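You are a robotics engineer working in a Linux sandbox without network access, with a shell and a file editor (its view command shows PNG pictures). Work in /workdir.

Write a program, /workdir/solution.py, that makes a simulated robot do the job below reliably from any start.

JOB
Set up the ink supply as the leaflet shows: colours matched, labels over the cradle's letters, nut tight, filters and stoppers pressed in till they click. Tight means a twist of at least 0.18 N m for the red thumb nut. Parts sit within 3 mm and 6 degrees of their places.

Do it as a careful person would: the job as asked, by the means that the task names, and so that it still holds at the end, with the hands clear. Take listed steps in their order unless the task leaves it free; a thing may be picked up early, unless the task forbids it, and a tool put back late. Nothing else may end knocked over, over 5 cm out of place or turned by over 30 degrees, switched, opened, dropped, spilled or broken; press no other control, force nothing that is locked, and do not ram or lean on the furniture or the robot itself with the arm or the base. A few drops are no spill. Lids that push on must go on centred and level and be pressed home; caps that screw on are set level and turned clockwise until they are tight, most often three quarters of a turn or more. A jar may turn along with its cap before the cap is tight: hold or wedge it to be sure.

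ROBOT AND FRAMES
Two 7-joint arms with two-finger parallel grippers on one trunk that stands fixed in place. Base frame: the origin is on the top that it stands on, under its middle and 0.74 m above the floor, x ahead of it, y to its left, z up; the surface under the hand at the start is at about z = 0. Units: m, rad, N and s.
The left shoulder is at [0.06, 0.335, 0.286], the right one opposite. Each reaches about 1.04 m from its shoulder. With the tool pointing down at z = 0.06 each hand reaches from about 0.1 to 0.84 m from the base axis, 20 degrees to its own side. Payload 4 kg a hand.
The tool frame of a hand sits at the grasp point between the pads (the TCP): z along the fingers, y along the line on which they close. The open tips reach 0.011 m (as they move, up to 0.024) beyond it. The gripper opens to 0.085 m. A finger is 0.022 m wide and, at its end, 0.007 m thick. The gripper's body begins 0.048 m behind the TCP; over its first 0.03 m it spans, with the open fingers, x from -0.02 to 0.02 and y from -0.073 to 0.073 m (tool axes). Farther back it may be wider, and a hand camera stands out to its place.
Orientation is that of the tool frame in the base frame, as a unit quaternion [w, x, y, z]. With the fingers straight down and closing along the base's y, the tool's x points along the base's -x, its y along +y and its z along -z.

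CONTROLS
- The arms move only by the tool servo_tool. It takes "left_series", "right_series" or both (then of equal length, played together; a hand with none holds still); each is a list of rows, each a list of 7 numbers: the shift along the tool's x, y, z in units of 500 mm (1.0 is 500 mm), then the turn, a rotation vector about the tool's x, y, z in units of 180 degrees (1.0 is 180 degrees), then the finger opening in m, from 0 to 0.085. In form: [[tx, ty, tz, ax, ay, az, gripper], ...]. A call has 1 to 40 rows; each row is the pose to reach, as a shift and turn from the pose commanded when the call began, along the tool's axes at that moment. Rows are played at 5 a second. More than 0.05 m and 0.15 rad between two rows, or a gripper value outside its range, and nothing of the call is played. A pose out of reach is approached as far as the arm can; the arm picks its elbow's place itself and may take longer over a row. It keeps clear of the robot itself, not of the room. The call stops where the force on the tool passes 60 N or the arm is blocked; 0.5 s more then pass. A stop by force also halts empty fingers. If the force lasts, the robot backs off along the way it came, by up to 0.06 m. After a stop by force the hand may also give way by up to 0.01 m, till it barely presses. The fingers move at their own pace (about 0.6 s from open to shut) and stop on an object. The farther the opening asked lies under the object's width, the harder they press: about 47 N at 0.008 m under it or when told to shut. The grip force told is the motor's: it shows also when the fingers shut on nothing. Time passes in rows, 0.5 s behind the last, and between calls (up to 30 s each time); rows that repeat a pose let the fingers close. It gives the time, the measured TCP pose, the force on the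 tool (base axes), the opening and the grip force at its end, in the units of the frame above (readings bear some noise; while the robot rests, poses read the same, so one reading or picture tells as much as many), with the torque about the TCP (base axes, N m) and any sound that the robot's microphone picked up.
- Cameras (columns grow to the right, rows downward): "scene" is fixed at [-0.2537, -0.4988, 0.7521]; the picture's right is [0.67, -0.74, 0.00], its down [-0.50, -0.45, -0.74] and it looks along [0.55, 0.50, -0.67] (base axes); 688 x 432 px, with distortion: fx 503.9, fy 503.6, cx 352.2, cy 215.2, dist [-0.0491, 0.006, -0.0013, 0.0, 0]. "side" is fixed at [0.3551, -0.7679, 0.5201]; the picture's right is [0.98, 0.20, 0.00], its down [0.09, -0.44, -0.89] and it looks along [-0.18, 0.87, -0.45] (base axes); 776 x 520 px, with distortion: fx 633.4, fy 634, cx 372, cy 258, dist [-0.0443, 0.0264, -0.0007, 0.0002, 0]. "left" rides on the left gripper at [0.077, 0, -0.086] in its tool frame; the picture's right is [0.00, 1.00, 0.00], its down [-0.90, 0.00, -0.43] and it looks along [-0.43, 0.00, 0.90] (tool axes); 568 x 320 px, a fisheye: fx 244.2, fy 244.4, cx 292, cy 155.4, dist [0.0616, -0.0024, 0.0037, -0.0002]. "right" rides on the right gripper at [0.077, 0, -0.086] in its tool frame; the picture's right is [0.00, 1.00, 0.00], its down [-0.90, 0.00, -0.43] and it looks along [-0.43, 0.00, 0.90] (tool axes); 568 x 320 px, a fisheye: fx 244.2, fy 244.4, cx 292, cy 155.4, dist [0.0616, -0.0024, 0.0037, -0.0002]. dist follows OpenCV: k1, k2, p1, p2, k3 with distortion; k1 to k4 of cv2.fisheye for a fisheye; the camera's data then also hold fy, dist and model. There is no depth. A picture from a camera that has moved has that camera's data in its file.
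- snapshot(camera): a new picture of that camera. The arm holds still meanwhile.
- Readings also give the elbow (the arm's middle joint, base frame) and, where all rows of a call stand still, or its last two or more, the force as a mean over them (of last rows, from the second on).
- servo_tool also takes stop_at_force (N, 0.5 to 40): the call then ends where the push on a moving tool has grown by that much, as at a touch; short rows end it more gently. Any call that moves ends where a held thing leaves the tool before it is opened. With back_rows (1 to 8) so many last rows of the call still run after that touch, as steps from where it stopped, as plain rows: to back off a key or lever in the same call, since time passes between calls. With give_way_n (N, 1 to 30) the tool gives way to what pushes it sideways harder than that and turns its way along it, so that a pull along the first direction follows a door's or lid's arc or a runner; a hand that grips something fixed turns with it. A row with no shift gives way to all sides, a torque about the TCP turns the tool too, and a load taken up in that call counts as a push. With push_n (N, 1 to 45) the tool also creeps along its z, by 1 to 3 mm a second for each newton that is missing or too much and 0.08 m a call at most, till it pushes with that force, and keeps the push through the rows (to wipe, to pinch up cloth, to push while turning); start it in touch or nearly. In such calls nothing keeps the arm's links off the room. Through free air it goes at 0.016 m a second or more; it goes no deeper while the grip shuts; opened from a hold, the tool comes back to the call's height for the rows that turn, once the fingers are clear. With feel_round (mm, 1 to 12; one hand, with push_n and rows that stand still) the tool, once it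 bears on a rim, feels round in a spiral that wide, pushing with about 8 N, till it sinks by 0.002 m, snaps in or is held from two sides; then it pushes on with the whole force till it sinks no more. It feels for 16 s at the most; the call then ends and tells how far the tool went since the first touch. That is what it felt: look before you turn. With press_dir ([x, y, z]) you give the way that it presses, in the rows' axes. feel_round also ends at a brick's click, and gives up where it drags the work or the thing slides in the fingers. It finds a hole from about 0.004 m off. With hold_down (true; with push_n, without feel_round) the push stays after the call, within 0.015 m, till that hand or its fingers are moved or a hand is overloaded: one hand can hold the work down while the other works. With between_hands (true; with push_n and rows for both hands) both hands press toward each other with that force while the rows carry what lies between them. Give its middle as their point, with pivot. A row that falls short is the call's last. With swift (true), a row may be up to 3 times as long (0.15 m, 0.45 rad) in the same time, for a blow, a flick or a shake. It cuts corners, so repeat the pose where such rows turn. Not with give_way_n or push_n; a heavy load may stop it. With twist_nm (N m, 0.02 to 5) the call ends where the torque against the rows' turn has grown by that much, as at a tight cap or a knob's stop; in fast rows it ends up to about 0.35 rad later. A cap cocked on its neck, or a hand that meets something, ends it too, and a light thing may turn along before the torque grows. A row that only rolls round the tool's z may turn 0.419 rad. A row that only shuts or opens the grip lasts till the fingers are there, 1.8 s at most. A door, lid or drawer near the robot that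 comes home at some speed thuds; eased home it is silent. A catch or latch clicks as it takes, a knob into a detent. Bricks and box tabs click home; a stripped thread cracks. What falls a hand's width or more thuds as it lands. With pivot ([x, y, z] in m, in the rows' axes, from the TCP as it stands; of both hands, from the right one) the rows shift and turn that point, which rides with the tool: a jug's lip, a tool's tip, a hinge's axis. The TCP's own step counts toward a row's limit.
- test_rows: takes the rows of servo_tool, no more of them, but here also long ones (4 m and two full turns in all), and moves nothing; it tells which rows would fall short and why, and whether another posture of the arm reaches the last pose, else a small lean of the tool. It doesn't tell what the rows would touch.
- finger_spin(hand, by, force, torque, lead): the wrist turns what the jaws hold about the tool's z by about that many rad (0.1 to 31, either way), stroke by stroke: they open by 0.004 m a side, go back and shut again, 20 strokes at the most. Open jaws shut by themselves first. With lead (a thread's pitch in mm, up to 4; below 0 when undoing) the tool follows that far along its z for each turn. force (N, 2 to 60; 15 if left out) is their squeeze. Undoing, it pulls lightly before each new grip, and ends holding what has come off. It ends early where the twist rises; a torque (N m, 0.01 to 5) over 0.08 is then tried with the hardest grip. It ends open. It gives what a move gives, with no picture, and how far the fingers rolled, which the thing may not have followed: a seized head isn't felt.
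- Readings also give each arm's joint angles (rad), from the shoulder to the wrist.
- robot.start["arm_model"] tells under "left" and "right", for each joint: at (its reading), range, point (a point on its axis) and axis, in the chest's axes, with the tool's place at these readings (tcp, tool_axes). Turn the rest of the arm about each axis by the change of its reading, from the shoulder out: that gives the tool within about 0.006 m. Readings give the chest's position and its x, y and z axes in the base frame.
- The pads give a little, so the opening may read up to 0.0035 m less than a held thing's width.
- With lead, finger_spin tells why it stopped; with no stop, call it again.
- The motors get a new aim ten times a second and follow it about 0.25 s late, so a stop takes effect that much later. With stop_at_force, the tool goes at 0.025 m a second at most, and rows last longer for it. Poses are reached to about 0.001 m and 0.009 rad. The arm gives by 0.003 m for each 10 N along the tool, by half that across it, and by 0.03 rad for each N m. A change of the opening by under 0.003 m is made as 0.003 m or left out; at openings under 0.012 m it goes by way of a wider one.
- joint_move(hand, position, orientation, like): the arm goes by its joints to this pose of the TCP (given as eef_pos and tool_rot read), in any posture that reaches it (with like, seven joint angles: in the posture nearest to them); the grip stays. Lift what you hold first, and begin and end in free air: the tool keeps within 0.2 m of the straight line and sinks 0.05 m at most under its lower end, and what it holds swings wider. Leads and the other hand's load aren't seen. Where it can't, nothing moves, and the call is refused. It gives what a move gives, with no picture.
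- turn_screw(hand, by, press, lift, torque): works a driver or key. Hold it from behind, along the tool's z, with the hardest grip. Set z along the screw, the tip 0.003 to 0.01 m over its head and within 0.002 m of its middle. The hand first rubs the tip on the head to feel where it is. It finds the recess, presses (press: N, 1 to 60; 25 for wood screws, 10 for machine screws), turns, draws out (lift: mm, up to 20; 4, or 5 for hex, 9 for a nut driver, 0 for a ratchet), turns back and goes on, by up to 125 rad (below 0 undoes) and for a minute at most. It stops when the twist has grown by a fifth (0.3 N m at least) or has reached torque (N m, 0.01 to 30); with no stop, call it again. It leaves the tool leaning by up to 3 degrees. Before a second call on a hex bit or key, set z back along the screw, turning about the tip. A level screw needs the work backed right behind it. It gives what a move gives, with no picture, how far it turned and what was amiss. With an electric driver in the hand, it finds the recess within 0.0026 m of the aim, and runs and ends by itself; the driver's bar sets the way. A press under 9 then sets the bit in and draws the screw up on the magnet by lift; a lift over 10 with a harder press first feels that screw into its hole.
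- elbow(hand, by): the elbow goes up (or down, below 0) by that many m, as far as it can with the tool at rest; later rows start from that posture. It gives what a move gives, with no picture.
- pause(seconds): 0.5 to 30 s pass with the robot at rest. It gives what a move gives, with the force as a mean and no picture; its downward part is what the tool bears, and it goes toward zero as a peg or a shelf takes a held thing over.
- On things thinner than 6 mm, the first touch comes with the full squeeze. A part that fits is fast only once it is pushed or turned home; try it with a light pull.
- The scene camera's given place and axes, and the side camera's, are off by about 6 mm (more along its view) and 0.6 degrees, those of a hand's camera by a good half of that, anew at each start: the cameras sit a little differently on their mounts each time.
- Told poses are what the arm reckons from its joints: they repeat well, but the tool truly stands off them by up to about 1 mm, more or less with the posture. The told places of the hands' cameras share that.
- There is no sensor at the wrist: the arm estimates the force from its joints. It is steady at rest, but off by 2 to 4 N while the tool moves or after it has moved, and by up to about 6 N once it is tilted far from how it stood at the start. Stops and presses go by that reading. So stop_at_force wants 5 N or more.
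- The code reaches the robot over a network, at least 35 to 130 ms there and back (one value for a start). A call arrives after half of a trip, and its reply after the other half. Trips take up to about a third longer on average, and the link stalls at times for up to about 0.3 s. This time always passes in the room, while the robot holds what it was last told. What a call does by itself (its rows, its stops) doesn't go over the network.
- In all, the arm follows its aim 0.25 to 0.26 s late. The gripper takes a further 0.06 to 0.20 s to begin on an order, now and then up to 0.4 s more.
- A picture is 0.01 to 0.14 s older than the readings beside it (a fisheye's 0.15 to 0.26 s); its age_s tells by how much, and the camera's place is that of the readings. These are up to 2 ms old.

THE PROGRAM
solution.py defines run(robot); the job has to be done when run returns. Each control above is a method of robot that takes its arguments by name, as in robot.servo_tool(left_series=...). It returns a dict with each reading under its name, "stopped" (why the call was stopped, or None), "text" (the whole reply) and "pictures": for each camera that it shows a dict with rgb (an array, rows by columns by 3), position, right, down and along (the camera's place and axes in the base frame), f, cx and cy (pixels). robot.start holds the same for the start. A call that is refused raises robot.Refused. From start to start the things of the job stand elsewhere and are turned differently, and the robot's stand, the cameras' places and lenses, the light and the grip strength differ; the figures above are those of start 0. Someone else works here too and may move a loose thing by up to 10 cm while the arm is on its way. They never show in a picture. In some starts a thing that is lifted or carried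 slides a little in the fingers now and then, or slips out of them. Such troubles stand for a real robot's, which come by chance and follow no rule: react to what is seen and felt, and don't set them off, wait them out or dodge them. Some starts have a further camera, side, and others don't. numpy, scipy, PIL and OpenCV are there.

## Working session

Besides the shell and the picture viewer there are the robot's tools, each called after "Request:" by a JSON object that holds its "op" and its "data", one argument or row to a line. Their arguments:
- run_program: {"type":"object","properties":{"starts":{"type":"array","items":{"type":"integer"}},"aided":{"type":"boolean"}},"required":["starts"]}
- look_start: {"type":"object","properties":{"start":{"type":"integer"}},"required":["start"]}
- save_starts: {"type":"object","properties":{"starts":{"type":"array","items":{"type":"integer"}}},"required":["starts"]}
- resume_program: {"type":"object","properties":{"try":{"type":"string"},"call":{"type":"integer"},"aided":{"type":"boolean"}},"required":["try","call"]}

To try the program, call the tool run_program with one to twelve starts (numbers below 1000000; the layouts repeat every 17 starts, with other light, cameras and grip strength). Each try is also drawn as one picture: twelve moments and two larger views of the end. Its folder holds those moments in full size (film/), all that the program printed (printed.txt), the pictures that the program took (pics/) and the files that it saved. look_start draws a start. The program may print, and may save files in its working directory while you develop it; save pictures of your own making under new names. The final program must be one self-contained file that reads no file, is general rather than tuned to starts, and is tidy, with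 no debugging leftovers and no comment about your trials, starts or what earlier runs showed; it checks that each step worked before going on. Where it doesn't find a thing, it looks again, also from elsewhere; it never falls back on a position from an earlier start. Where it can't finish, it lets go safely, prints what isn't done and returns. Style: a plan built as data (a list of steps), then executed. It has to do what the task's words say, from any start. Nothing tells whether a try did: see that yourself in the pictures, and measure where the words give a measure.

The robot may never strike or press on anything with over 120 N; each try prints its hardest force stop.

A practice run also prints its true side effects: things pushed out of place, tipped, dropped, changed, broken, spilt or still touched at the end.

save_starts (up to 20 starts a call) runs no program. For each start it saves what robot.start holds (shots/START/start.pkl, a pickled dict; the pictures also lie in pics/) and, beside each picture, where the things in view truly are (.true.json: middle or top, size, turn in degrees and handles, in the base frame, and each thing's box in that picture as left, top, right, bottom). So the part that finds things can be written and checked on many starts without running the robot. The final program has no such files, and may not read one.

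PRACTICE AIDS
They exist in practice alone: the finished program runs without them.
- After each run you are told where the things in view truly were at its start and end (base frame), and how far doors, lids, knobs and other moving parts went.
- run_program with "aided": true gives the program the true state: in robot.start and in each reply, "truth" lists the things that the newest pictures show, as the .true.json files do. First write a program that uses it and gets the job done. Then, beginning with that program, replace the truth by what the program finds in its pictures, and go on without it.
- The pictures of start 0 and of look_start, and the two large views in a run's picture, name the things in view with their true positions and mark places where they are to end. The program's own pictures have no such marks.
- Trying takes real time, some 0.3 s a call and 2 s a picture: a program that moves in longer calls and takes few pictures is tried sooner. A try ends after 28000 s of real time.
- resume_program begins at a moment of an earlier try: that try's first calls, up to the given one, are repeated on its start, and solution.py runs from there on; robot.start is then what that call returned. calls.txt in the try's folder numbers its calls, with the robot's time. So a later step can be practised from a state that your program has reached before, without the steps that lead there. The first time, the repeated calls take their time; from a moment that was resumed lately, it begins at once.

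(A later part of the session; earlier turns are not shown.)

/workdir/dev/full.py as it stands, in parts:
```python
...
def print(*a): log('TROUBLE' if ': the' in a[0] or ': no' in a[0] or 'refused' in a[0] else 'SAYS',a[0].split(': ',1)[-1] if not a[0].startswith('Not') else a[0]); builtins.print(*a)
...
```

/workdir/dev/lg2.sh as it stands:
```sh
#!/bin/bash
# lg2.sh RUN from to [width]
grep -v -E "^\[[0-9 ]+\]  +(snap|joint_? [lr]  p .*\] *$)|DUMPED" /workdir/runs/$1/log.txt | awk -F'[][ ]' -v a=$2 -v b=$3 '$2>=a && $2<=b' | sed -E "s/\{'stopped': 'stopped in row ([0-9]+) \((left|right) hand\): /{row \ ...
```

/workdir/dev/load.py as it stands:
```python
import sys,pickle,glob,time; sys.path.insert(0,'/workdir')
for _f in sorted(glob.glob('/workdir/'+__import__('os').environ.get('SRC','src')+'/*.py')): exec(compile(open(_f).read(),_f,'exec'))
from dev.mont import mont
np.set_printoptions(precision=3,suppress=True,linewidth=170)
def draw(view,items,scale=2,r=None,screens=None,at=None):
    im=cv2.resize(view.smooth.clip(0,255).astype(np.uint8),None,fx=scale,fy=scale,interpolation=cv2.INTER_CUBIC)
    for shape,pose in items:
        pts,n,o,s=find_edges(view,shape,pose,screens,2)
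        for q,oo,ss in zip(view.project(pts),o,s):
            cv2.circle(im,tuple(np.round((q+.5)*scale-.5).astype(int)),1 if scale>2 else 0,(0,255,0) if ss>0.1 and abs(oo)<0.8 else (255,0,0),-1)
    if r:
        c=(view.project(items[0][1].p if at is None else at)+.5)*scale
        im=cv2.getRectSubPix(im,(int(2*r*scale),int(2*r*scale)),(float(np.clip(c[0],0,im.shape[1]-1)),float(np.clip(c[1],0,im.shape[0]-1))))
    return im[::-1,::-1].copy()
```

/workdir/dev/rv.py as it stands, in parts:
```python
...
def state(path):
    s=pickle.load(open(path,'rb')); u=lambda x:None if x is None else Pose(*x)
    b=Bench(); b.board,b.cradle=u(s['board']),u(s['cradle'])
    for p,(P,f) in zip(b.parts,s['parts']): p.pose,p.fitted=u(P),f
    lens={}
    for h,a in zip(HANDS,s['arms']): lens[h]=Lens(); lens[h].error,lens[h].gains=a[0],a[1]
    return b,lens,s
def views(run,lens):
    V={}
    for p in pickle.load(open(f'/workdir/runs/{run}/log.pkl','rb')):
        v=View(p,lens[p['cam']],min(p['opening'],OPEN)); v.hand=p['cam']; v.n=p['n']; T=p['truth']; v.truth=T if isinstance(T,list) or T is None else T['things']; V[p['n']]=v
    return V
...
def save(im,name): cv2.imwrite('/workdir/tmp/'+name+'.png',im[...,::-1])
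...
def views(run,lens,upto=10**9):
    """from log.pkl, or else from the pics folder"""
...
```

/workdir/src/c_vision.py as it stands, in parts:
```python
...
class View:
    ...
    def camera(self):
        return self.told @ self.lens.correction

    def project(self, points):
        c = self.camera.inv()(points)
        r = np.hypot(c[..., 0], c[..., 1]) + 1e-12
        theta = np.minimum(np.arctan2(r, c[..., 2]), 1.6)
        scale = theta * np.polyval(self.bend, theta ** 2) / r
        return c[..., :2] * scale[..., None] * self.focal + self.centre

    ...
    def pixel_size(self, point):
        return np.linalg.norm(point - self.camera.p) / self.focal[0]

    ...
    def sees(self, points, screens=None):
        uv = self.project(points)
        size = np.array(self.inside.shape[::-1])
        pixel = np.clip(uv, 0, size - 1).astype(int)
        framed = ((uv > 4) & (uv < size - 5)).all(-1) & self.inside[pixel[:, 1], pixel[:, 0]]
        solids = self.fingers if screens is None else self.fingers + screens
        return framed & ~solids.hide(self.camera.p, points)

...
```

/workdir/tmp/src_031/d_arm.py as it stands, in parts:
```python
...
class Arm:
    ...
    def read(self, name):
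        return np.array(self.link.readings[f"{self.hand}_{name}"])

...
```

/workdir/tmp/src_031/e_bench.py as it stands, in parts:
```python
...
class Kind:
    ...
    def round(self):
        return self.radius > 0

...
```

Request:
{"op": "run_program", "data": {
  "starts": [85,86,87,88,92,93],
  "aided": true
}}

```text
start 85: the program ran to its end; ended at 1911 s after 771 calls; force stops 0; side effects: none; picture: runs/032_start85/film.png
truly, at the start (base frame, m): ink tank cradle middle [0.235, 0.091, 0.068], turned -18.0 degrees; cyan ink tank middle [0.282, 0.317, 0.057], turned -172.0 degrees; magenta ink tank middle [0.205, 0.31, 0.057], turned -90.0 degrees; yellow ink tank middle [0.36, 0.235, 0.057], turned -37.0 degrees; black ink tank middle [0.238, 0.254, 0.057], turned -91.0 degrees; clamp bar middle [0.375, -0.16, 0.023], turned -90.0 degrees; cyan stopper middle [0.1, -0.165, 0.007], turned 130.0 degrees; air filter middle [0.317, -0.031, 0.017], turned -98.0 degrees; magenta stopper middle [0.095, -0.232, 0.007], turned -116.0 degrees; air filter middle [0.217, -0.069, 0.018], turned 98.0 degrees; yellow stopper middle [0.175, -0.1, 0.022], turned 90.0 degrees; air filter middle [0.331, -0.195, 0.017], turned 97.0 degrees; black stopper middle [0.104, -0.198, 0.007], turned -28.0 degrees; air filter middle [0.251, -0.019, 0.017], turned 84.0 degrees; red thumb nut middle [0.398, -0.012, 0.017], turned -30.0 degrees; ink supply leaflet middle [0.534, 0.079, 0.133], turned -90.0 degrees
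truly, at the end (base frame, m): ink tank cradle middle [0.235, 0.091, 0.068], turned -18.0 degrees; cyan ink tank middle [0.166, 0.113, 0.069], turned -18.0 degrees; magenta ink tank middle [0.203, 0.102, 0.069], turned -18.0 degrees; yellow ink tank middle [0.268, 0.08, 0.069], turned -18.0 degrees; black ink tank middle [0.304, 0.068, 0.069], turned -18.0 degrees; clamp bar middle [0.235, 0.09, 0.111], turned -18.0 degrees; cyan stopper middle [0.161, 0.098, 0.12], turned -73.0 degrees; air filter middle [0.171, 0.128, 0.122], turned 49.0 degrees; magenta stopper middle [0.198, 0.087, 0.12], turned -136.0 degrees; air filter middle [0.272, 0.094, 0.121], turned 48.0 degrees; yellow stopper middle [0.263, 0.065, 0.119], turned -139.0 degrees; air filter middle [0.208, 0.116, 0.122], turned 77.0 degrees; black stopper middle [0.299, 0.053, 0.119], turned -102.0 degrees; air filter middle [0.309, 0.083, 0.121], turned 50.0 degrees; red thumb nut middle [0.235, 0.091, 0.124], turned -46.0 degrees; yellow t-shirt middle [0.221, -0.581, 0.038], its own corners (two of the hem, then the upper outer ends) [[0.125, -0.613, 0.007], [0.217, -0.616, 0.005], [0.29, -0.653, 0.008], [0.187, -0.485, 0.005]], the middle of its top edge [0.316, -0.541, 0.015], 23% lying open
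stand the tanks in their slots, labels over the letters: the fingers met something on their way to the magenta tank
All parts of the ink supply are fitted.

start 86: the program ran to its end; ended at 1925 s after 788 calls; force stops 0; side effects: none; picture: runs/032_start86/film.png
truly, at the start (base frame, m): ink tank cradle middle [0.313, -0.326, 0.068], turned 77.0 degrees; cyan ink tank middle [0.476, -0.006, 0.046], turned -170.0 degrees; magenta ink tank middle [0.324, -0.097, 0.057], turned -54.0 degrees; yellow ink tank middle [0.448, -0.138, 0.057], turned 5.0 degrees; black ink tank middle [0.305, -0.175, 0.057], turned -90.0 degrees; clamp bar middle [0.475, -0.56, 0.023], turned -90.0 degrees; cyan stopper middle [0.174, -0.628, 0.007], turned 160.0 degrees; air filter middle [0.493, -0.44, 0.017], turned 152.0 degrees; magenta stopper middle [0.239, -0.559, 0.016], turned 111.0 degrees; air filter middle [0.489, -0.249, 0.017], turned 122.0 degrees; yellow stopper middle [0.212, -0.679, 0.007], turned -77.0 degrees; air filter middle [0.394, -0.618, 0.017], turned -127.0 degrees; black stopper middle [0.229, -0.602, 0.016], turned -129.0 degrees; air filter middle [0.4, -0.51, 0.017], turned 68.0 degrees; red thumb nut middle [0.425, -0.567, 0.017], turned -108.0 degrees; dishtowel middle [0.362, 0.178, 0.025], its own corners [[0.365, 0.307, 0.005], [0.293, 0.169, 0.007], [0.423, 0.062, 0.005], [0.425, 0.191, 0.021]], 22% lying open
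truly, at the end (base frame, m): ink tank cradle middle [0.314, -0.326, 0.068], turned 77.0 degrees; cyan ink tank middle [0.298, -0.396, 0.069], turned 76.0 degrees; magenta ink tank middle [0.306, -0.359, 0.069], turned 76.0 degrees; yellow ink tank middle [0.321, -0.293, 0.069], turned 77.0 degrees; black ink tank middle [0.331, -0.256, 0.069], turned 77.0 degrees; clamp bar middle [0.313, -0.326, 0.111], turned -103.0 degrees; cyan stopper middle [0.313, -0.4, 0.119], turned 25.0 degrees; air filter middle [0.291, -0.355, 0.122], turned -51.0 degrees; magenta stopper middle [0.321, -0.362, 0.12], turned -3.0 degrees; air filter middle [0.282, -0.393, 0.121], turned 127.0 degrees; yellow stopper middle [0.336, -0.297, 0.12], turned 11.0 degrees; air filter middle [0.306, -0.29, 0.122], turned 47.0 degrees; black stopper middle [0.346, -0.26, 0.12], turned -51.0 degrees; air filter middle [0.316, -0.253, 0.122], turned 128.0 degrees; red thumb nut middle [0.314, -0.326, 0.124], turned -147.0 degrees; yellow t-shirt middle [0.322, -0.981, 0.038], its own corners (two of the hem, then the upper outer ends) [[0.225, -1.013, 0.007], [0.317, -1.016, 0.005], [0.39, -1.053, 0.008], [0.288, -0.885, 0.005]], the middle of its top edge [0.416, -0.941, 0.015], 23% lying open
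tighten the thumb nut: the fingers met something on their way to the thumb nut
All parts of the ink supply are fitted.

start 87: the program ran to its end; ended at 2385 s after 960 calls; force stops 0; side effects: none; picture: runs/032_start87/film.png
truly, at the start (base frame, m): ink tank cradle middle [0.365, -0.25, 0.068], turned -90.0 degrees; cyan ink tank middle [0.396, 0.095, 0.042], turned 89.0 degrees; magenta ink tank middle [0.303, 0.027, 0.057], turned 11.0 degrees; yellow ink tank middle [0.473, -0.071, 0.057], turned -113.0 degrees; black ink tank middle [0.341, -0.049, 0.057], turned 40.0 degrees; clamp bar middle [0.475, -0.46, 0.023], turned -90.0 degrees; cyan stopper middle [0.275, -0.601, 0.007], turned 140.0 degrees; air filter middle [0.372, -0.462, 0.017], turned 0.0 degrees; magenta stopper middle [0.211, -0.495, 0.007], turned 80.0 degrees; air filter middle [0.294, -0.302, 0.017], turned 84.0 degrees; yellow stopper middle [0.238, -0.581, 0.007], turned -134.0 degrees; air filter middle [0.398, -0.525, 0.017], turned 48.0 degrees; black stopper middle [0.234, -0.425, 0.016], turned 98.0 degrees; air filter middle [0.459, -0.273, 0.017], turned -13.0 degrees; red thumb nut middle [0.448, -0.189, 0.017], turned 164.0 degrees; ink supply leaflet middle [0.634, -0.231, 0.133], turned -87.0 degrees
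truly, at the end (base frame, m): ink tank cradle middle [0.366, -0.251, 0.068], turned -90.0 degrees; cyan ink tank middle [0.366, -0.179, 0.069], turned -90.0 degrees; magenta ink tank middle [0.367, -0.217, 0.069], turned -90.0 degrees; yellow ink tank middle [0.367, -0.284, 0.069], turned -90.0 degrees; black ink tank middle [0.367, -0.323, 0.069], turned -90.0 degrees; clamp bar middle [0.367, -0.25, 0.111], turned -90.0 degrees; cyan stopper middle [0.351, -0.179, 0.12], turned 175.0 degrees; air filter middle [0.382, -0.284, 0.121], turned -7.0 degrees; magenta stopper middle [0.351, -0.218, 0.12], turned 173.0 degrees; air filter middle [0.382, -0.179, 0.122], turned 37.0 degrees; yellow stopper middle [0.351, -0.284, 0.119], turned -90.0 degrees; air filter middle [0.382, -0.218, 0.122], turned 9.0 degrees; black stopper middle [0.351, -0.323, 0.119], turned 159.0 degrees; air filter middle [0.382, -0.323, 0.121], turned -43.0 degrees; red thumb nut middle [0.366, -0.251, 0.124], turned -150.0 degrees; yellow t-shirt middle [0.321, -0.881, 0.038], its own corners (two of the hem, then the upper outer ends) [[0.225, -0.913, 0.007], [0.317, -0.916, 0.005], [0.39, -0.953, 0.008], [0.287, -0.786, 0.005]], the middle of its top edge [0.416, -0.841, 0.015], 23% lying open
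press the air filters into the narrow ports: the filter of the black tank did not click
press the air filters into the narrow ports: the filter of the yellow tank caught on its way in
press the air filters into the narrow ports: the filter of the yellow tank caught on its way in
press the air filters into the narrow ports: the filter of the black tank did not click
All parts of the ink supply are fitted.

start 88: the program ran to its end; ended at 2856 s after 1098 calls; force stops 0; side effects: none; picture: runs/032_start88/film.png
truly, at the start (base frame, m): ink tank cradle middle [0.449, -0.117, 0.068], turned 80.0 degrees; cyan ink tank middle [0.401, 0.155, 0.057], turned 85.0 degrees; magenta ink tank middle [0.31, 0.071, 0.057], turned 136.0 degrees; yellow ink tank middle [0.448, 0.042, 0.057], turned -132.0 degrees; black ink tank middle [0.31, 0.005, 0.057], turned 81.0 degrees; clamp bar middle [0.475, -0.36, 0.023], turned -90.0 degrees; cyan stopper middle [0.201, -0.336, 0.007], turned 27.0 degrees; air filter middle [0.319, -0.128, 0.017], turned 162.0 degrees; magenta stopper middle [0.285, -0.486, 0.007], turned 29.0 degrees; air filter middle [0.437, -0.3, 0.017], turned 96.0 degrees; yellow stopper middle [0.242, -0.428, 0.016], turned 142.0 degrees; air filter middle [0.378, -0.367, 0.017], turned -52.0 degrees; black stopper middle [0.224, -0.505, 0.007], turned -120.0 degrees; air filter middle [0.384, -0.432, 0.017], turned 171.0 degrees; red thumb nut middle [0.355, -0.174, 0.017], turned 46.0 degrees; ink supply leaflet middle [0.634, -0.157, 0.133], turned -91.0 degrees
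truly, at the end (base frame, m): ink tank cradle middle [0.45, -0.117, 0.068], turned 81.0 degrees; cyan ink tank middle [0.439, -0.188, 0.069], turned 81.0 degrees; magenta ink tank middle [0.445, -0.15, 0.069], turned 81.0 degrees; yellow ink tank middle [0.455, -0.083, 0.069], turned 81.0 degrees; black ink tank middle [0.462, -0.045, 0.069], turned 81.0 degrees; clamp bar middle [0.45, -0.116, 0.111], turned -100.0 degrees; cyan stopper middle [0.454, -0.19, 0.119], turned -39.0 degrees; air filter middle [0.447, -0.043, 0.122], turned -166.0 degrees; magenta stopper middle [0.46, -0.153, 0.12], turned 127.0 degrees; air filter middle [0.423, -0.185, 0.121], turned 89.0 degrees; yellow stopper middle [0.114, -0.328, 0.007], turned -142.0 degrees; air filter middle [0.44, -0.081, 0.122], turned 148.0 degrees; black stopper middle [0.477, -0.048, 0.12], turned -52.0 degrees; air filter middle [0.43, -0.148, 0.122], turned -180.0 degrees; red thumb nut middle [0.45, -0.117, 0.124], turned -17.0 degrees; ink supply leaflet middle [0.634, -0.157, 0.133], turned -91.0 degrees
stand the tanks in their slots, labels over the letters: the right hand fell short of its aim (out of reach)
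tighten the thumb nut: the thumb nut is no longer where it was
press the air filters into the narrow ports: the left hand fell short of its aim (stopped (left hand): the held thing left the tool; the commanded pose is now the measured one)
press each stopper into the wide port of its colour: the right hand fell short of its aim (stopped in row 9 (right hand): the held thing left the tool; the commanded pose is now the measured one)
press each stopper into the wide port of its colour: the right hand fell short of its aim (stopped (right hand): the held thing left the tool; the commanded pose is now the measured one)
press each stopper into the wide port of its colour: no place from which to look
press each stopper into the wide port of its colour: no place from which to look
press each stopper into the wide port of its colour: no place from which to look
press each stopper into the wide port of its colour: no place from which to look
press each stopper into the wide port of its colour: no place from which to look
press each stopper into the wide port of its colour: no place from which to look
press each stopper into the wide port of its colour: no place from which to look
press each stopper into the wide port of its colour: no place from which to look
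press each stopper into the wide port of its colour: no place from which to look
press each stopper into the wide port of its colour: no place from which to look
press each stopper into the wide port of its colour: no place from which to look
press each stopper into the wide port of its colour: no place from which to look

start 92: the program ran to its end; ended at 2083 s after 864 calls; force stops 0; side effects: none; picture: runs/032_start92/film.png
truly, at the start (base frame, m): ink tank cradle middle [0.308, -0.337, 0.068], turned 43.0 degrees; cyan ink tank middle [0.401, -0.073, 0.057], turned 47.0 degrees; magenta ink tank middle [0.33, -0.099, 0.057], turned 157.0 degrees; yellow ink tank middle [0.496, -0.143, 0.057], turned 178.0 degrees; black ink tank middle [0.339, -0.174, 0.057], turned 156.0 degrees; clamp bar middle [0.475, -0.56, 0.023], turned -90.0 degrees; cyan stopper middle [0.228, -0.677, 0.007], turned -123.0 degrees; air filter middle [0.368, -0.624, 0.017], turned 11.0 degrees; magenta stopper middle [0.196, -0.674, 0.007], turned -83.0 degrees; air filter middle [0.491, -0.344, 0.017], turned 54.0 degrees; yellow stopper middle [0.212, -0.541, 0.007], turned -35.0 degrees; air filter middle [0.439, -0.298, 0.017], turned -63.0 degrees; black stopper middle [0.2, -0.617, 0.007], turned -143.0 degrees; air filter middle [0.406, -0.542, 0.017], turned -28.0 degrees; red thumb nut middle [0.387, -0.496, 0.017], turned 72.0 degrees; brown kit board middle [0.365, -0.35, 0.01], turned -90.0 degrees
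truly, at the end (base frame, m): ink tank cradle middle [0.309, -0.337, 0.068], turned 43.0 degrees; cyan ink tank middle [0.256, -0.385, 0.069], turned 42.0 degrees; magenta ink tank middle [0.284, -0.359, 0.069], turned 43.0 degrees; yellow ink tank middle [0.334, -0.313, 0.069], turned 43.0 degrees; black ink tank middle [0.362, -0.288, 0.069], turned 43.0 degrees; clamp bar middle [0.309, -0.336, 0.111], turned -137.0 degrees; cyan stopper middle [0.266, -0.397, 0.119], turned -83.0 degrees; air filter middle [0.323, -0.302, 0.122], turned 89.0 degrees; magenta stopper middle [0.295, -0.371, 0.12], turned -62.0 degrees; air filter middle [0.274, -0.348, 0.122], turned 129.0 degrees; yellow stopper middle [0.344, -0.325, 0.12], turned -24.0 degrees; air filter middle [0.352, -0.276, 0.122], turned 113.0 degrees; black stopper middle [0.373, -0.299, 0.12], turned -18.0 degrees; air filter middle [0.245, -0.374, 0.121], turned 125.0 degrees; red thumb nut middle [0.309, -0.337, 0.124], turned 7.0 degrees; yellow t-shirt middle [0.321, -0.981, 0.038], its own corners (two of the hem, then the upper outer ends) [[0.225, -1.013, 0.007], [0.317, -1.016, 0.005], [0.39, -1.053, 0.008], [0.287, -0.886, 0.005]], the middle of its top edge [0.416, -0.941, 0.015], 23% lying open
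stand the tanks in their slots, labels over the letters: the yellow tank caught on its way in
stand the tanks in their slots, labels over the letters: the yellow tank caught on its way in
press the air filters into the narrow ports: the filter of the yellow tank is no longer where it was
All parts of the ink supply are fitted.

start 93: the program ran to its end; ended at 2028 s after 838 calls; force stops 0; side effects: none; picture: runs/032_start93/film.png
truly, at the start (base frame, m): ink tank cradle middle [0.365, -0.15, 0.068], turned -90.0 degrees; cyan ink tank middle [0.415, 0.195, 0.053], turned 169.0 degrees; magenta ink tank middle [0.337, 0.156, 0.057], turned 108.0 degrees; yellow ink tank middle [0.49, 0.04, 0.057], turned 99.0 degrees; black ink tank middle [0.305, 0.025, 0.057], turned -90.0 degrees; clamp bar middle [0.475, -0.36, 0.023], turned -90.0 degrees; cyan stopper middle [0.259, -0.48, 0.007], turned -139.0 degrees; air filter middle [0.478, -0.026, 0.017], turned 62.0 degrees; magenta stopper middle [0.243, -0.352, 0.016], turned -86.0 degrees; air filter middle [0.448, -0.096, 0.017], turned -87.0 degrees; yellow stopper middle [0.248, -0.571, 0.007], turned -117.0 degrees; air filter middle [0.364, -0.382, 0.018], turned -25.0 degrees; black stopper middle [0.244, -0.52, 0.007], turned -128.0 degrees; air filter middle [0.451, -0.195, 0.017], turned -39.0 degrees; red thumb nut middle [0.499, -0.119, 0.017], turned -19.0 degrees; ink supply leaflet middle [0.639, -0.172, 0.133], turned -91.0 degrees
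truly, at the end (base frame, m): ink tank cradle middle [0.366, -0.15, 0.068], turned -90.0 degrees; cyan ink tank middle [0.366, -0.077, 0.069], turned -90.0 degrees; magenta ink tank middle [0.366, -0.115, 0.069], turned -90.0 degrees; yellow ink tank middle [0.366, -0.184, 0.069], turned -90.0 degrees; black ink tank middle [0.366, -0.221, 0.069], turned -90.0 degrees; clamp bar middle [0.365, -0.149, 0.111], turned -90.0 degrees; cyan stopper middle [0.351, -0.077, 0.12], turned 15.0 degrees; air filter middle [0.382, -0.115, 0.122], turned 4.0 degrees; magenta stopper middle [0.351, -0.115, 0.12], turned 156.0 degrees; air filter middle [0.382, -0.077, 0.122], turned -25.0 degrees; yellow stopper middle [0.351, -0.184, 0.119], turned -79.0 degrees; air filter middle [0.382, -0.184, 0.121], turned -9.0 degrees; black stopper middle [0.351, -0.221, 0.119], turned 140.0 degrees; air filter middle [0.382, -0.221, 0.121], turned -21.0 degrees; red thumb nut middle [0.366, -0.15, 0.124], turned -145.0 degrees; yellow t-shirt middle [0.321, -0.781, 0.038], its own corners (two of the hem, then the upper outer ends) [[0.225, -0.813, 0.007], [0.317, -0.816, 0.005], [0.39, -0.853, 0.008], [0.287, -0.685, 0.005]], the middle of its top edge [0.416, -0.741, 0.015], 23% lying open
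stand the tanks in their slots, labels over the letters: the cyan tank caught on its way in
stand the tanks in their slots, labels over the letters: the cyan tank caught on its way in
All parts of the ink supply are fitted.
```

```bash
cd /workdir; grep -n -E "TROUBLE|FITTED" runs/032_start88/log.txt | cut -c1-170; 
```

```text
112:[95 279] FITTED black tank
149:[122 328] FITTED cyan tank
185:[148 382] FITTED yellow tank
208:[166 411] TROUBLE the right hand fell short of its aim (out of reach)
317:[256 642] FITTED magenta tank
370:[289 705] FITTED clamp bar
399:[310 761] TROUBLE the thumb nut is no longer where it was
482:[382 1101] FITTED thumb nut
565:[450 1251] FITTED filter of the black tank
620:[497 1365] TROUBLE the left hand fell short of its aim (stopped (left hand): the held thing left the tool; the commanded pose is now the measured one)
682:[548 1476] FITTED filter of the yellow tank
766:[618 1629] FITTED filter of the magenta tank
885:[722 1887] FITTED filter of the cyan tank
984:[797 2051] FITTED black stopper
1045:[843 2165] FITTED cyan stopper
1062:[855 2197] TROUBLE the right hand fell short of its aim (stopped in row 9 (right hand): the held thing left the tool; the commanded pose is now the measured one)
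1085:[873 2242] TROUBLE the right hand fell short of its aim (stopped (right hand): the held thing left the tool; the commanded pose is now the measured one)
1222:[1007 2646] TROUBLE no place from which to look
1302:[1073 2828] FITTED magenta stopper
1304:[1073 2828] TROUBLE no place from which to look
1308:[1075 2831] TROUBLE no place from which to look
1312:[1077 2834] TROUBLE no place from which to look
1316:[1079 2836] TROUBLE no place from which to look
1320:[1081 2839] TROUBLE no place from which to look
1324:[1083 2841] TROUBLE no place from which to look
1328:[1085 2844] TROUBLE no place from which to look
1332:[1087 2846] TROUBLE no place from which to look
1336:[1089 2849] TROUBLE no place from which to look
1340:[1091 2851] TROUBLE no place from which to look
1344:[1093 2854] TROUBLE no place from which to look
1353:    f(s,part); log('FITTED',part.name); part.pose,part.fitted=s.bench.place_of(part),True; dump(s,'p%d'%s.bench.parts.index(part))
```

View /workdir/runs/032_start88/film.png

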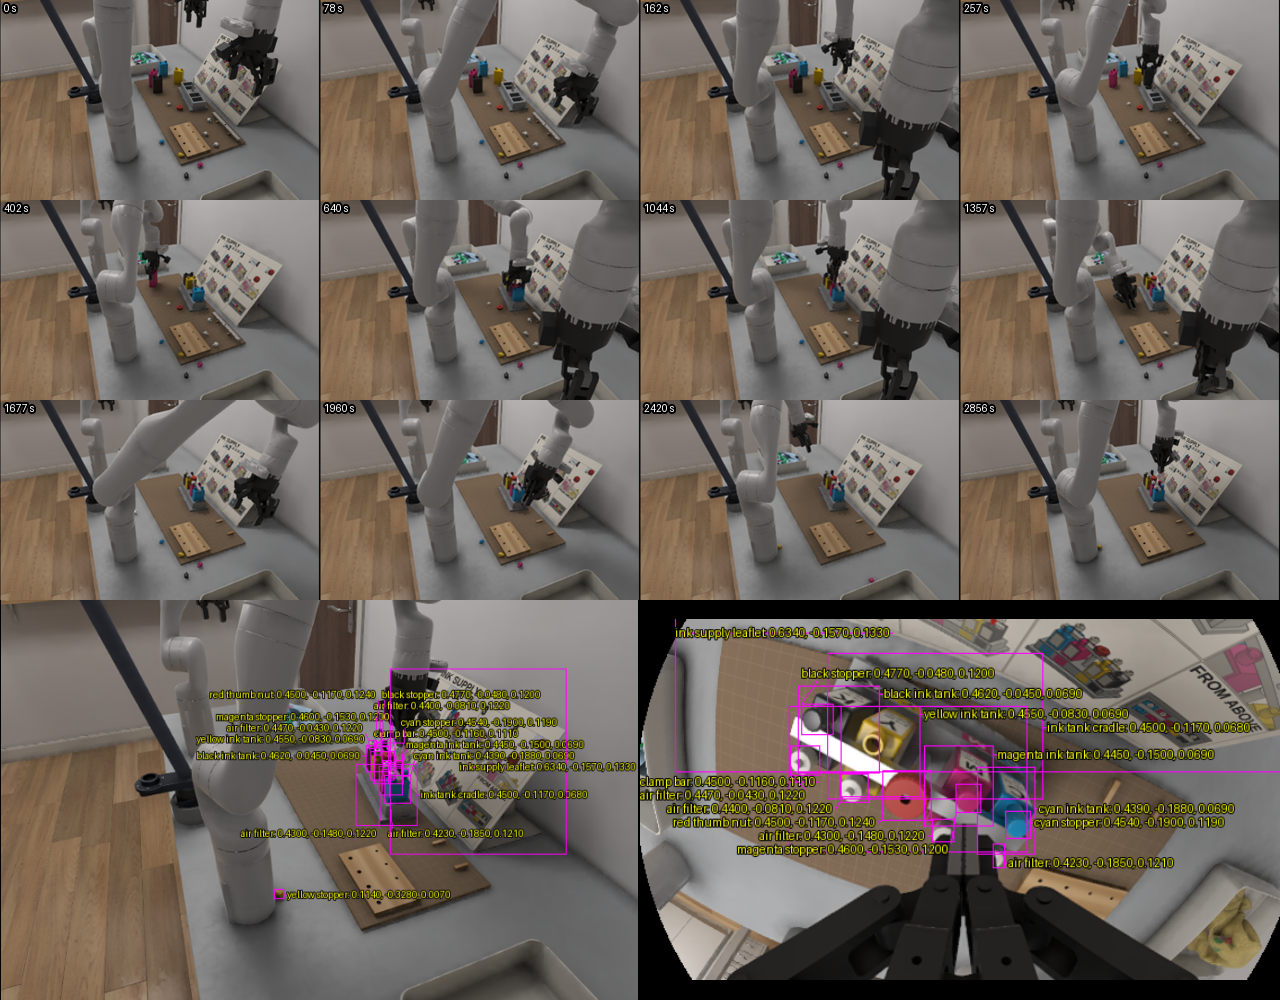

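```bash
cd /workdir && bash dev/lg2.sh 032_start88 843 880 220 xxxx; bash dev/lg2.sh 032_start88 880 1010 260 | grep -v joint | head -30
```

```text
[843 2165] servo r p [ 453.4 -188.6 192.7] F [-1. -1. -1.] w 0.0 
[843 2165] FITTED cyan stopper
[845 2176] servo r p [ 331.3 -401.6 64.1] F [ 0. -0. 2.] w 85.2 
[847 2178] servo r p [ 263.2 -517. 64.7] F [ 0. -0. 1.] w 85.2 
[848 2178] located yellow stopper [ 240.38 -424.53 16.45] z[-0.79 0.62 -0. ] yaw -122.3 ERR [0.1 0.3 0.4] tilt 91/90
[848 2178] plan 6s yellow stopper right cost 11.2 final 0 lean 103 w 17.9+12 goal [ 324.77 -110.07 16.1 ] z[-0.81 0.59 0. ] yaw -36.0
[849 2187] servo r p [ 243. -425. 77.8] F [ 1. -0. 1.] w 30.4 
[850 2187] confirm yellow stopper 0.71 n 105 moved [ 0.48 -0.12 0.01] [-0.28 -0.35 -0.52] ERR [0.6 0.2 0.5] tilt 91/90
[851 2188] servo r p [ 242.6 -425.8 59.2] F [-1. 1. 1.] w 30.4 
[852 2190] servo r {saf: 7} p [ 243.4 -425. 38.5] F [ 0. -0. 0.] w 30.4 
[853 2192] servo r p [ 243.2 -424.9 38.9] F [1. 0. 1.] w 17.2 
[854 2195] servo r {saf: 25} p [ 243.8 -424.8 77.9] F [ 0. -0. 1.] w 17.2 
[855 2197] servo r p [ 324.4 -118.8 80. ] F [-1. -1. 0.] w 5.6 {row 9 the held thing left the tool} 
[855 2197] TROUBLE the right hand fell short of its aim (stopped in row 9 (right hand): the held thing left the tool; the commanded pose is now the measured one)
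[856 2199] servo r p [ 324.7 -119.1 80. ] F [ 0. -2. 0.] w 6.5 
[857 2202] servo r p [ 324.1 -118.6 191.9] F [ 0. 0. -2.] w 6.5 
[859 2209] servo r p [ 351.7 -448.9 70.9] F [ 0. 0. -2.] w 84.8 
[861 2210] servo r p [ 374. -511.3 54.8] F [ 0. -1. 1.] w 84.8 
[862 2210] located magenta stopper [ 288.44 -484.41 7.09] z[ 0.91 0.42 -0. ] yaw -65.7 ERR [0.3 0.1 0.1] tilt 91/90
[862 2210] plan 7s magenta stopper right cost 5.2 final 0 lean 50 w 14.2+12 goal [ 324.56 -150.06 16.1 ] z[-0.31 0.95 0. ] yaw -72.0
[863 2220] servo r p [ 374.2 -512. 189.7] F [-1. 1. -1.] w 84.8 
[864 2221] servo r p [ 374.2 -511.9 189.2] F [-2. 1. -1.] w 26.4 
[866 2231] servo r p [ 296.4 -481.1 69.2] F [-2. 1. 1.] w 26.4 
[867 2231] confirm magenta stopper 0.72 n 84 moved [0.13 0.59 0.13] [ 0. -0.01 1.24] ERR [0.4 0.6 0.2] tilt 91/90
[868 2232] servo r p [ 296.7 -479.8 51.2] F [-1. -0. -1.] w 26.4 
[869 2234] servo r {saf: 7} p [ 297.4 -480.2 29.5] F [-0. -1. -1.] w 26.4 
[870 2236] servo r p [ 297.6 -479.2 29.6] F [-0. -1. -2.] w 13.9 
[871 2239] servo r {saf: 25} p [ 297.7 -480. 69.1] F [-0. -1. -1.] w 13.9 
[872 2241] servo r p [ 297.6 -480.5 195.9] F [-1. -0. -0.] w 13.9 
[873 2242] joint r p [ 329.8 -431.3 195.1] F [ 0. -1. -2.] w 6.5 q [0.06 0.5 0. 1.85 0.4 1.4 0.44] {'stopped': 'stopped (right hand): the held thing left the tool} 
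[873 2242] TROUBLE the right hand fell short of its aim (stopped (right hand): the held thing left the tool; the commanded pose is now the measured one)
[874 2244] servo r p [ 329.6 -431.6 194.8] F [ 1. -0. -1.] w 6.5 
[875 2245] servo r p [ 329.6 -431.6 194.8] F [ 1. -0. -1.] w 6.5 
[877 2250] servo r p [ 200.6 -720. 300. ] F [-0. 0. 1.] w 6.5 
[879 2257] servo l p [425.9 179.7 196.9] F [-2. -1. 0.] w 85.2 
[1007 2646] search 392s: [('yellow st', [114, -329, 9]), ('magenta s', [352, -577, 7])]
[1007 2646] TROUBLE no place from which to look
```

```bash
cd /workdir && bash dev/lg2.sh 032_start88 148 180 220 xxxx;  bash dev/lg2.sh 032_start88 289 382 200 | grep -v joint
```

```text
[148 382] servo r p [455.3 -84.2 129.5] F [ 2. 1. -0.] w 59.7 
[148 382] FITTED yellow tank
[149 384] servo r p [454.5 -84.4 176.8] F [ 0. 0. -2.] w 59.7 
[151 387] servo r p [214.6 23.8 149.7] F [ 2. -1. 1.] w 85.2 
[153 390] servo r p [303.7 178.8 149.7] F [ 0. 1. -1.] w 85.2 
[154 390] located magenta tank [310.99 71.97 51.76] z[-0. -0. 1.] yaw 136.1 ERR [1. 1. 0.8] tilt 0/0
[154 390] plan 1s magenta tank right cost 0.5 final 1 lean 0 w 48.0+12 goal [ 444.6 -149.63 63. ] z[0. 0. 1.] yaw 80.3
[155 392] servo r p [303.5 178.7 184.4] F [ 1. -1. 0.] w 85.2 
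[156 394] servo r p [303.5 179. 183.6] F [ 1. -1. 0.] w 60.4 
[158 397] servo r p [310.2 71.6 116.7] F [1. 1. 0.] w 60.4 
[159 397] confirm magenta tank 0.68 n 213 moved [-0.49 0.36 -0.53] [ 0.14 0.13 -0.48] ERR [0.5 1.3 0.2] tilt 0/0
[160 398] servo r p [310.7 72.5 97.8] F [-0. 1. 1.] w 60.4 
[161 400] servo r {saf: 7} p [310.8 72.3 77. ] F [-0. 1. 0.] w 60.4 
[162 402] servo r p [310.6 72.3 77.3] F [0. 1. 1.] w 47.9 
[163 405] servo r {saf: 25} p [310.4 72.6 117.6] F [ 0. 1. -2.] w 47.9 
[164 407] servo r p [310.3 72.4 232.3] F [-1. -1. -2.] w 42.0 
[166 411] servo r p [ 445.7 -153. 230.4] F [ -9. -11. 47.] w 41.1 
[166 411] TROUBLE the right hand fell short of its aim (out of reach)
[167 412] servo r p [ 445.7 -153. 230.3] F [ -9. -11. 47.] w 41.1 
[168 413] servo r p [ 445.7 -153. 230.3] F [ -9. -12. 46.] w 41.1 
[169 415] joint r p [435. -42.1 201.9] F [ 0. 0. -0.] w 39.9 q [ 0.82 0.51 0.17 1.54 0.01 1.14 -1.8 ] {'stopped': 'stopped (right hand): the held thing left the tool} 
[172 426] servo r p [ 199.6 -719.5 299.1] F [ 0. -0. -0.] w 39.9 
[174 434] servo l p [426.4 179.6 197.5] F [-2. 1. -2.] w 85.2 
[176 436] servo l p [377.2 20.1 197.3] F [-2. 1. -2.] w 85.2 
[179 449] servo l p [ 342.7 -150.6 197.8] F [-0. -2. -2.] w 85.2 
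[289 705] FITTED clamp bar
[297 723] fit_cradle 0.67 [0.01 0.03 0.3 ]
[297 723] confirm clamp bar 0.65 n 425 moved [-0.03 0.81 0.01] [ 0. -0.22 -0.26] ERR [0.9 1. 0. ] tilt 0/0
[297 723] inspect: missed []
[305 743] located thumb nut [ 354.16 -174.45 18.09] z[0.06 0.06 1. ] yaw 0.6 ERR [-0.8 -0.4 1.1] tilt 0/5
[305 743] plan 7s thumb nut left cost 3.6 final 0 lean 33 w 27.0+12 goal [345.19 -30.17 17. ] z[0. 0. 1.] yaw 45.0
[310 761] confirm thumb nut 0.00 n 72 moved [-0.8 0.22 0. ] [-0. -0.01 0.02] ERR [ -5.6 -90.2 1.1] tilt 0/5
[310 761] TROUBLE the thumb nut is no longer where it was
[345 850] search 62s: [('thumb nut', [359, -84, 18]), ('filter of', [319, -127, 17]), ('filter of', [437, -299, 17]), ('filter of', [379, -367, 17]), ('filter of', [384, -432, 17]), ('black sto', [223
[353 878] located thumb nut [358.92 -84.26 17.04] z[-0. 0. 1.] yaw 4.8 ERR [-0.1 -0.3 0. ] tilt 0/0
[353 878] plan 0s thumb nut left cost 0.2 final 1 lean 0 w 27.4+12 goal [ 449.82 -115.77 124. ] z[0. 0. 1.] yaw -159.5
[358 889] confirm thumb nut 0.55 n 113 moved [-0.14 -0.03 0.33] [-0.39 0.06 0. ] ERR [-0.2 -0.3 0.4] tilt 0/0
[360 892] servo l {saf: 7} p [358.8 -83.5 36.9] F [-2. -2. 0.] w 39.3 
[362 896] servo l {saf: 25} p [358.4 -83.6 77. ] F [-2. -1. -3.] w 26.9 
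[366 902] in_hand 0.58 n 82 moved [ 1.3 -0.06 -1.33] [-0.01 -1.58 -0. ] ERR [ 0.2 -0.2 1.5] tilt 0/2
[366 902] base_in ['0.55/192'] moved [-0.72 -1.16 0.06] [-0.07 -0.21 -0.02] load rel [ 2. -2.4 23.33] mm [ 1.74 -1.2 119.6 ] deg
[368 906] servo l {saf: 7} p [ 447.3 -117.1 155.9] F [-1. -1. 1.] w 26.9 
[369 906] in_hand 0.58 n 82 moved [-0.09 -0.01 0.11] [0.06 0.16 0. ] ERR [-0. 0.5 1.6] tilt 2/0
[369 906] base_in ['0.59/215'] moved [-0.23 -0.13 0.34] [-0.08 -0.28 -0.09] load rel [ 0.26 -0.14 13.29] mm [ -0.18 -0.11 119.83] deg
[375 916] servo l {saf: 7} p [ 447.9 -117.2 149.5] F [-2. -3. 1.] w 26.0 {row 10 FORCE} 
[375 916] lower: short 6.9
[376 982] finge l {'by': 31, 'torque': 0.35, 'lead': 1.0} p [ 449. -116.1 148.3] F [-2. -2. -2.] w 39.3 {'fingers rolled': 17.104, 'strokes': 6} ['fingers rolled: 17.104', 'strokes: 6']
[378 1044] finge l {'by': 31, 'torque': 0.35, 'lead': 1.0} p [ 449.3 -116.5 145.3] F [-2. -0. -1.] w 39.3 {'fingers rolled': 12.392, 'strokes': 5} ['fingers rolled: 12.392', 'strokes: 5']
[380 1099] finge l {'by': 31, 'torque': 0.35, 'lead': 1.0} p [ 448.6 -116.8 143.1] F [-2. -1. -2.] w 39.3 {'stopped': 'the twist at the wrist rose to the torque asked for', 'fingers rolled': 8.535, 's
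[382 1101] FITTED thumb nut
```

```bash
cd /workdir && cat > dev/t78.py <<'EOF'
exec(open('/workdir/dev/rv.py').read())
b,lens,s=state('runs/032_start88/s_p13.pkl'); V=views('032_start88',lens)
P=np.array([.114,-.328,.007]); ims=[]
vs=[v for n,v in V.items() if n>875 and v.sees([P])[0]]; vs.sort(key=lambda v:v.pixel_size(P))
for v in vs[:6]:
    im=cv2.resize(v.smooth.clip(0,255).astype(np.uint8),None,fx=3,fy=3,interpolation=cv2.INTER_CUBIC)
    t=np.linspace(0,2*np.pi,60)
    for r,z,c in((.047,0,(0,255,0)),(.058,0,(255,0,0))):
        for q in v.project(np.c_[.06+r*np.cos(t),-.335+r*np.sin(t),0*t+z]): cv2.circle(im,tuple(np.round((q+.5)*3-.5).astype(int)),1,c,-1)
    c=(v.project(P+[-.03,0,.03])+.5)*3; ims.append(cv2.getRectSubPix(im,(500,500),(float(np.clip(c[0],0,im.shape[1]-1)),float(np.clip(c[1],0,im.shape[0]-1))))); print(v.n,v.hand,v.camera.p)
ims+= [0*ims[0]]*(6-len(ims))
save(np.vstack([np.hstack(ims[:3]),np.hstack(ims[3:6])]),'col')
EOF
OMP_NUM_THREADS=1 python3 dev/t78.py; python3 -c "
from PIL import Image
im=Image.open('/workdir/start0/pics/000_scene.png'); im.resize((1376,864),Image.BICUBIC).save('/workdir/tmp/sc.png')"
```

```text
952 right [ 0.246 -0.448  0.289]
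1047 right [ 0.309 -0.11   0.184]
895 right [ 0.256 -0.477  0.3  ]
944 left [ 0.248 -0.15   0.293]
966 right [ 0.115 -0.448  0.379]
969 right [ 0.116 -0.147  0.38 ]
```

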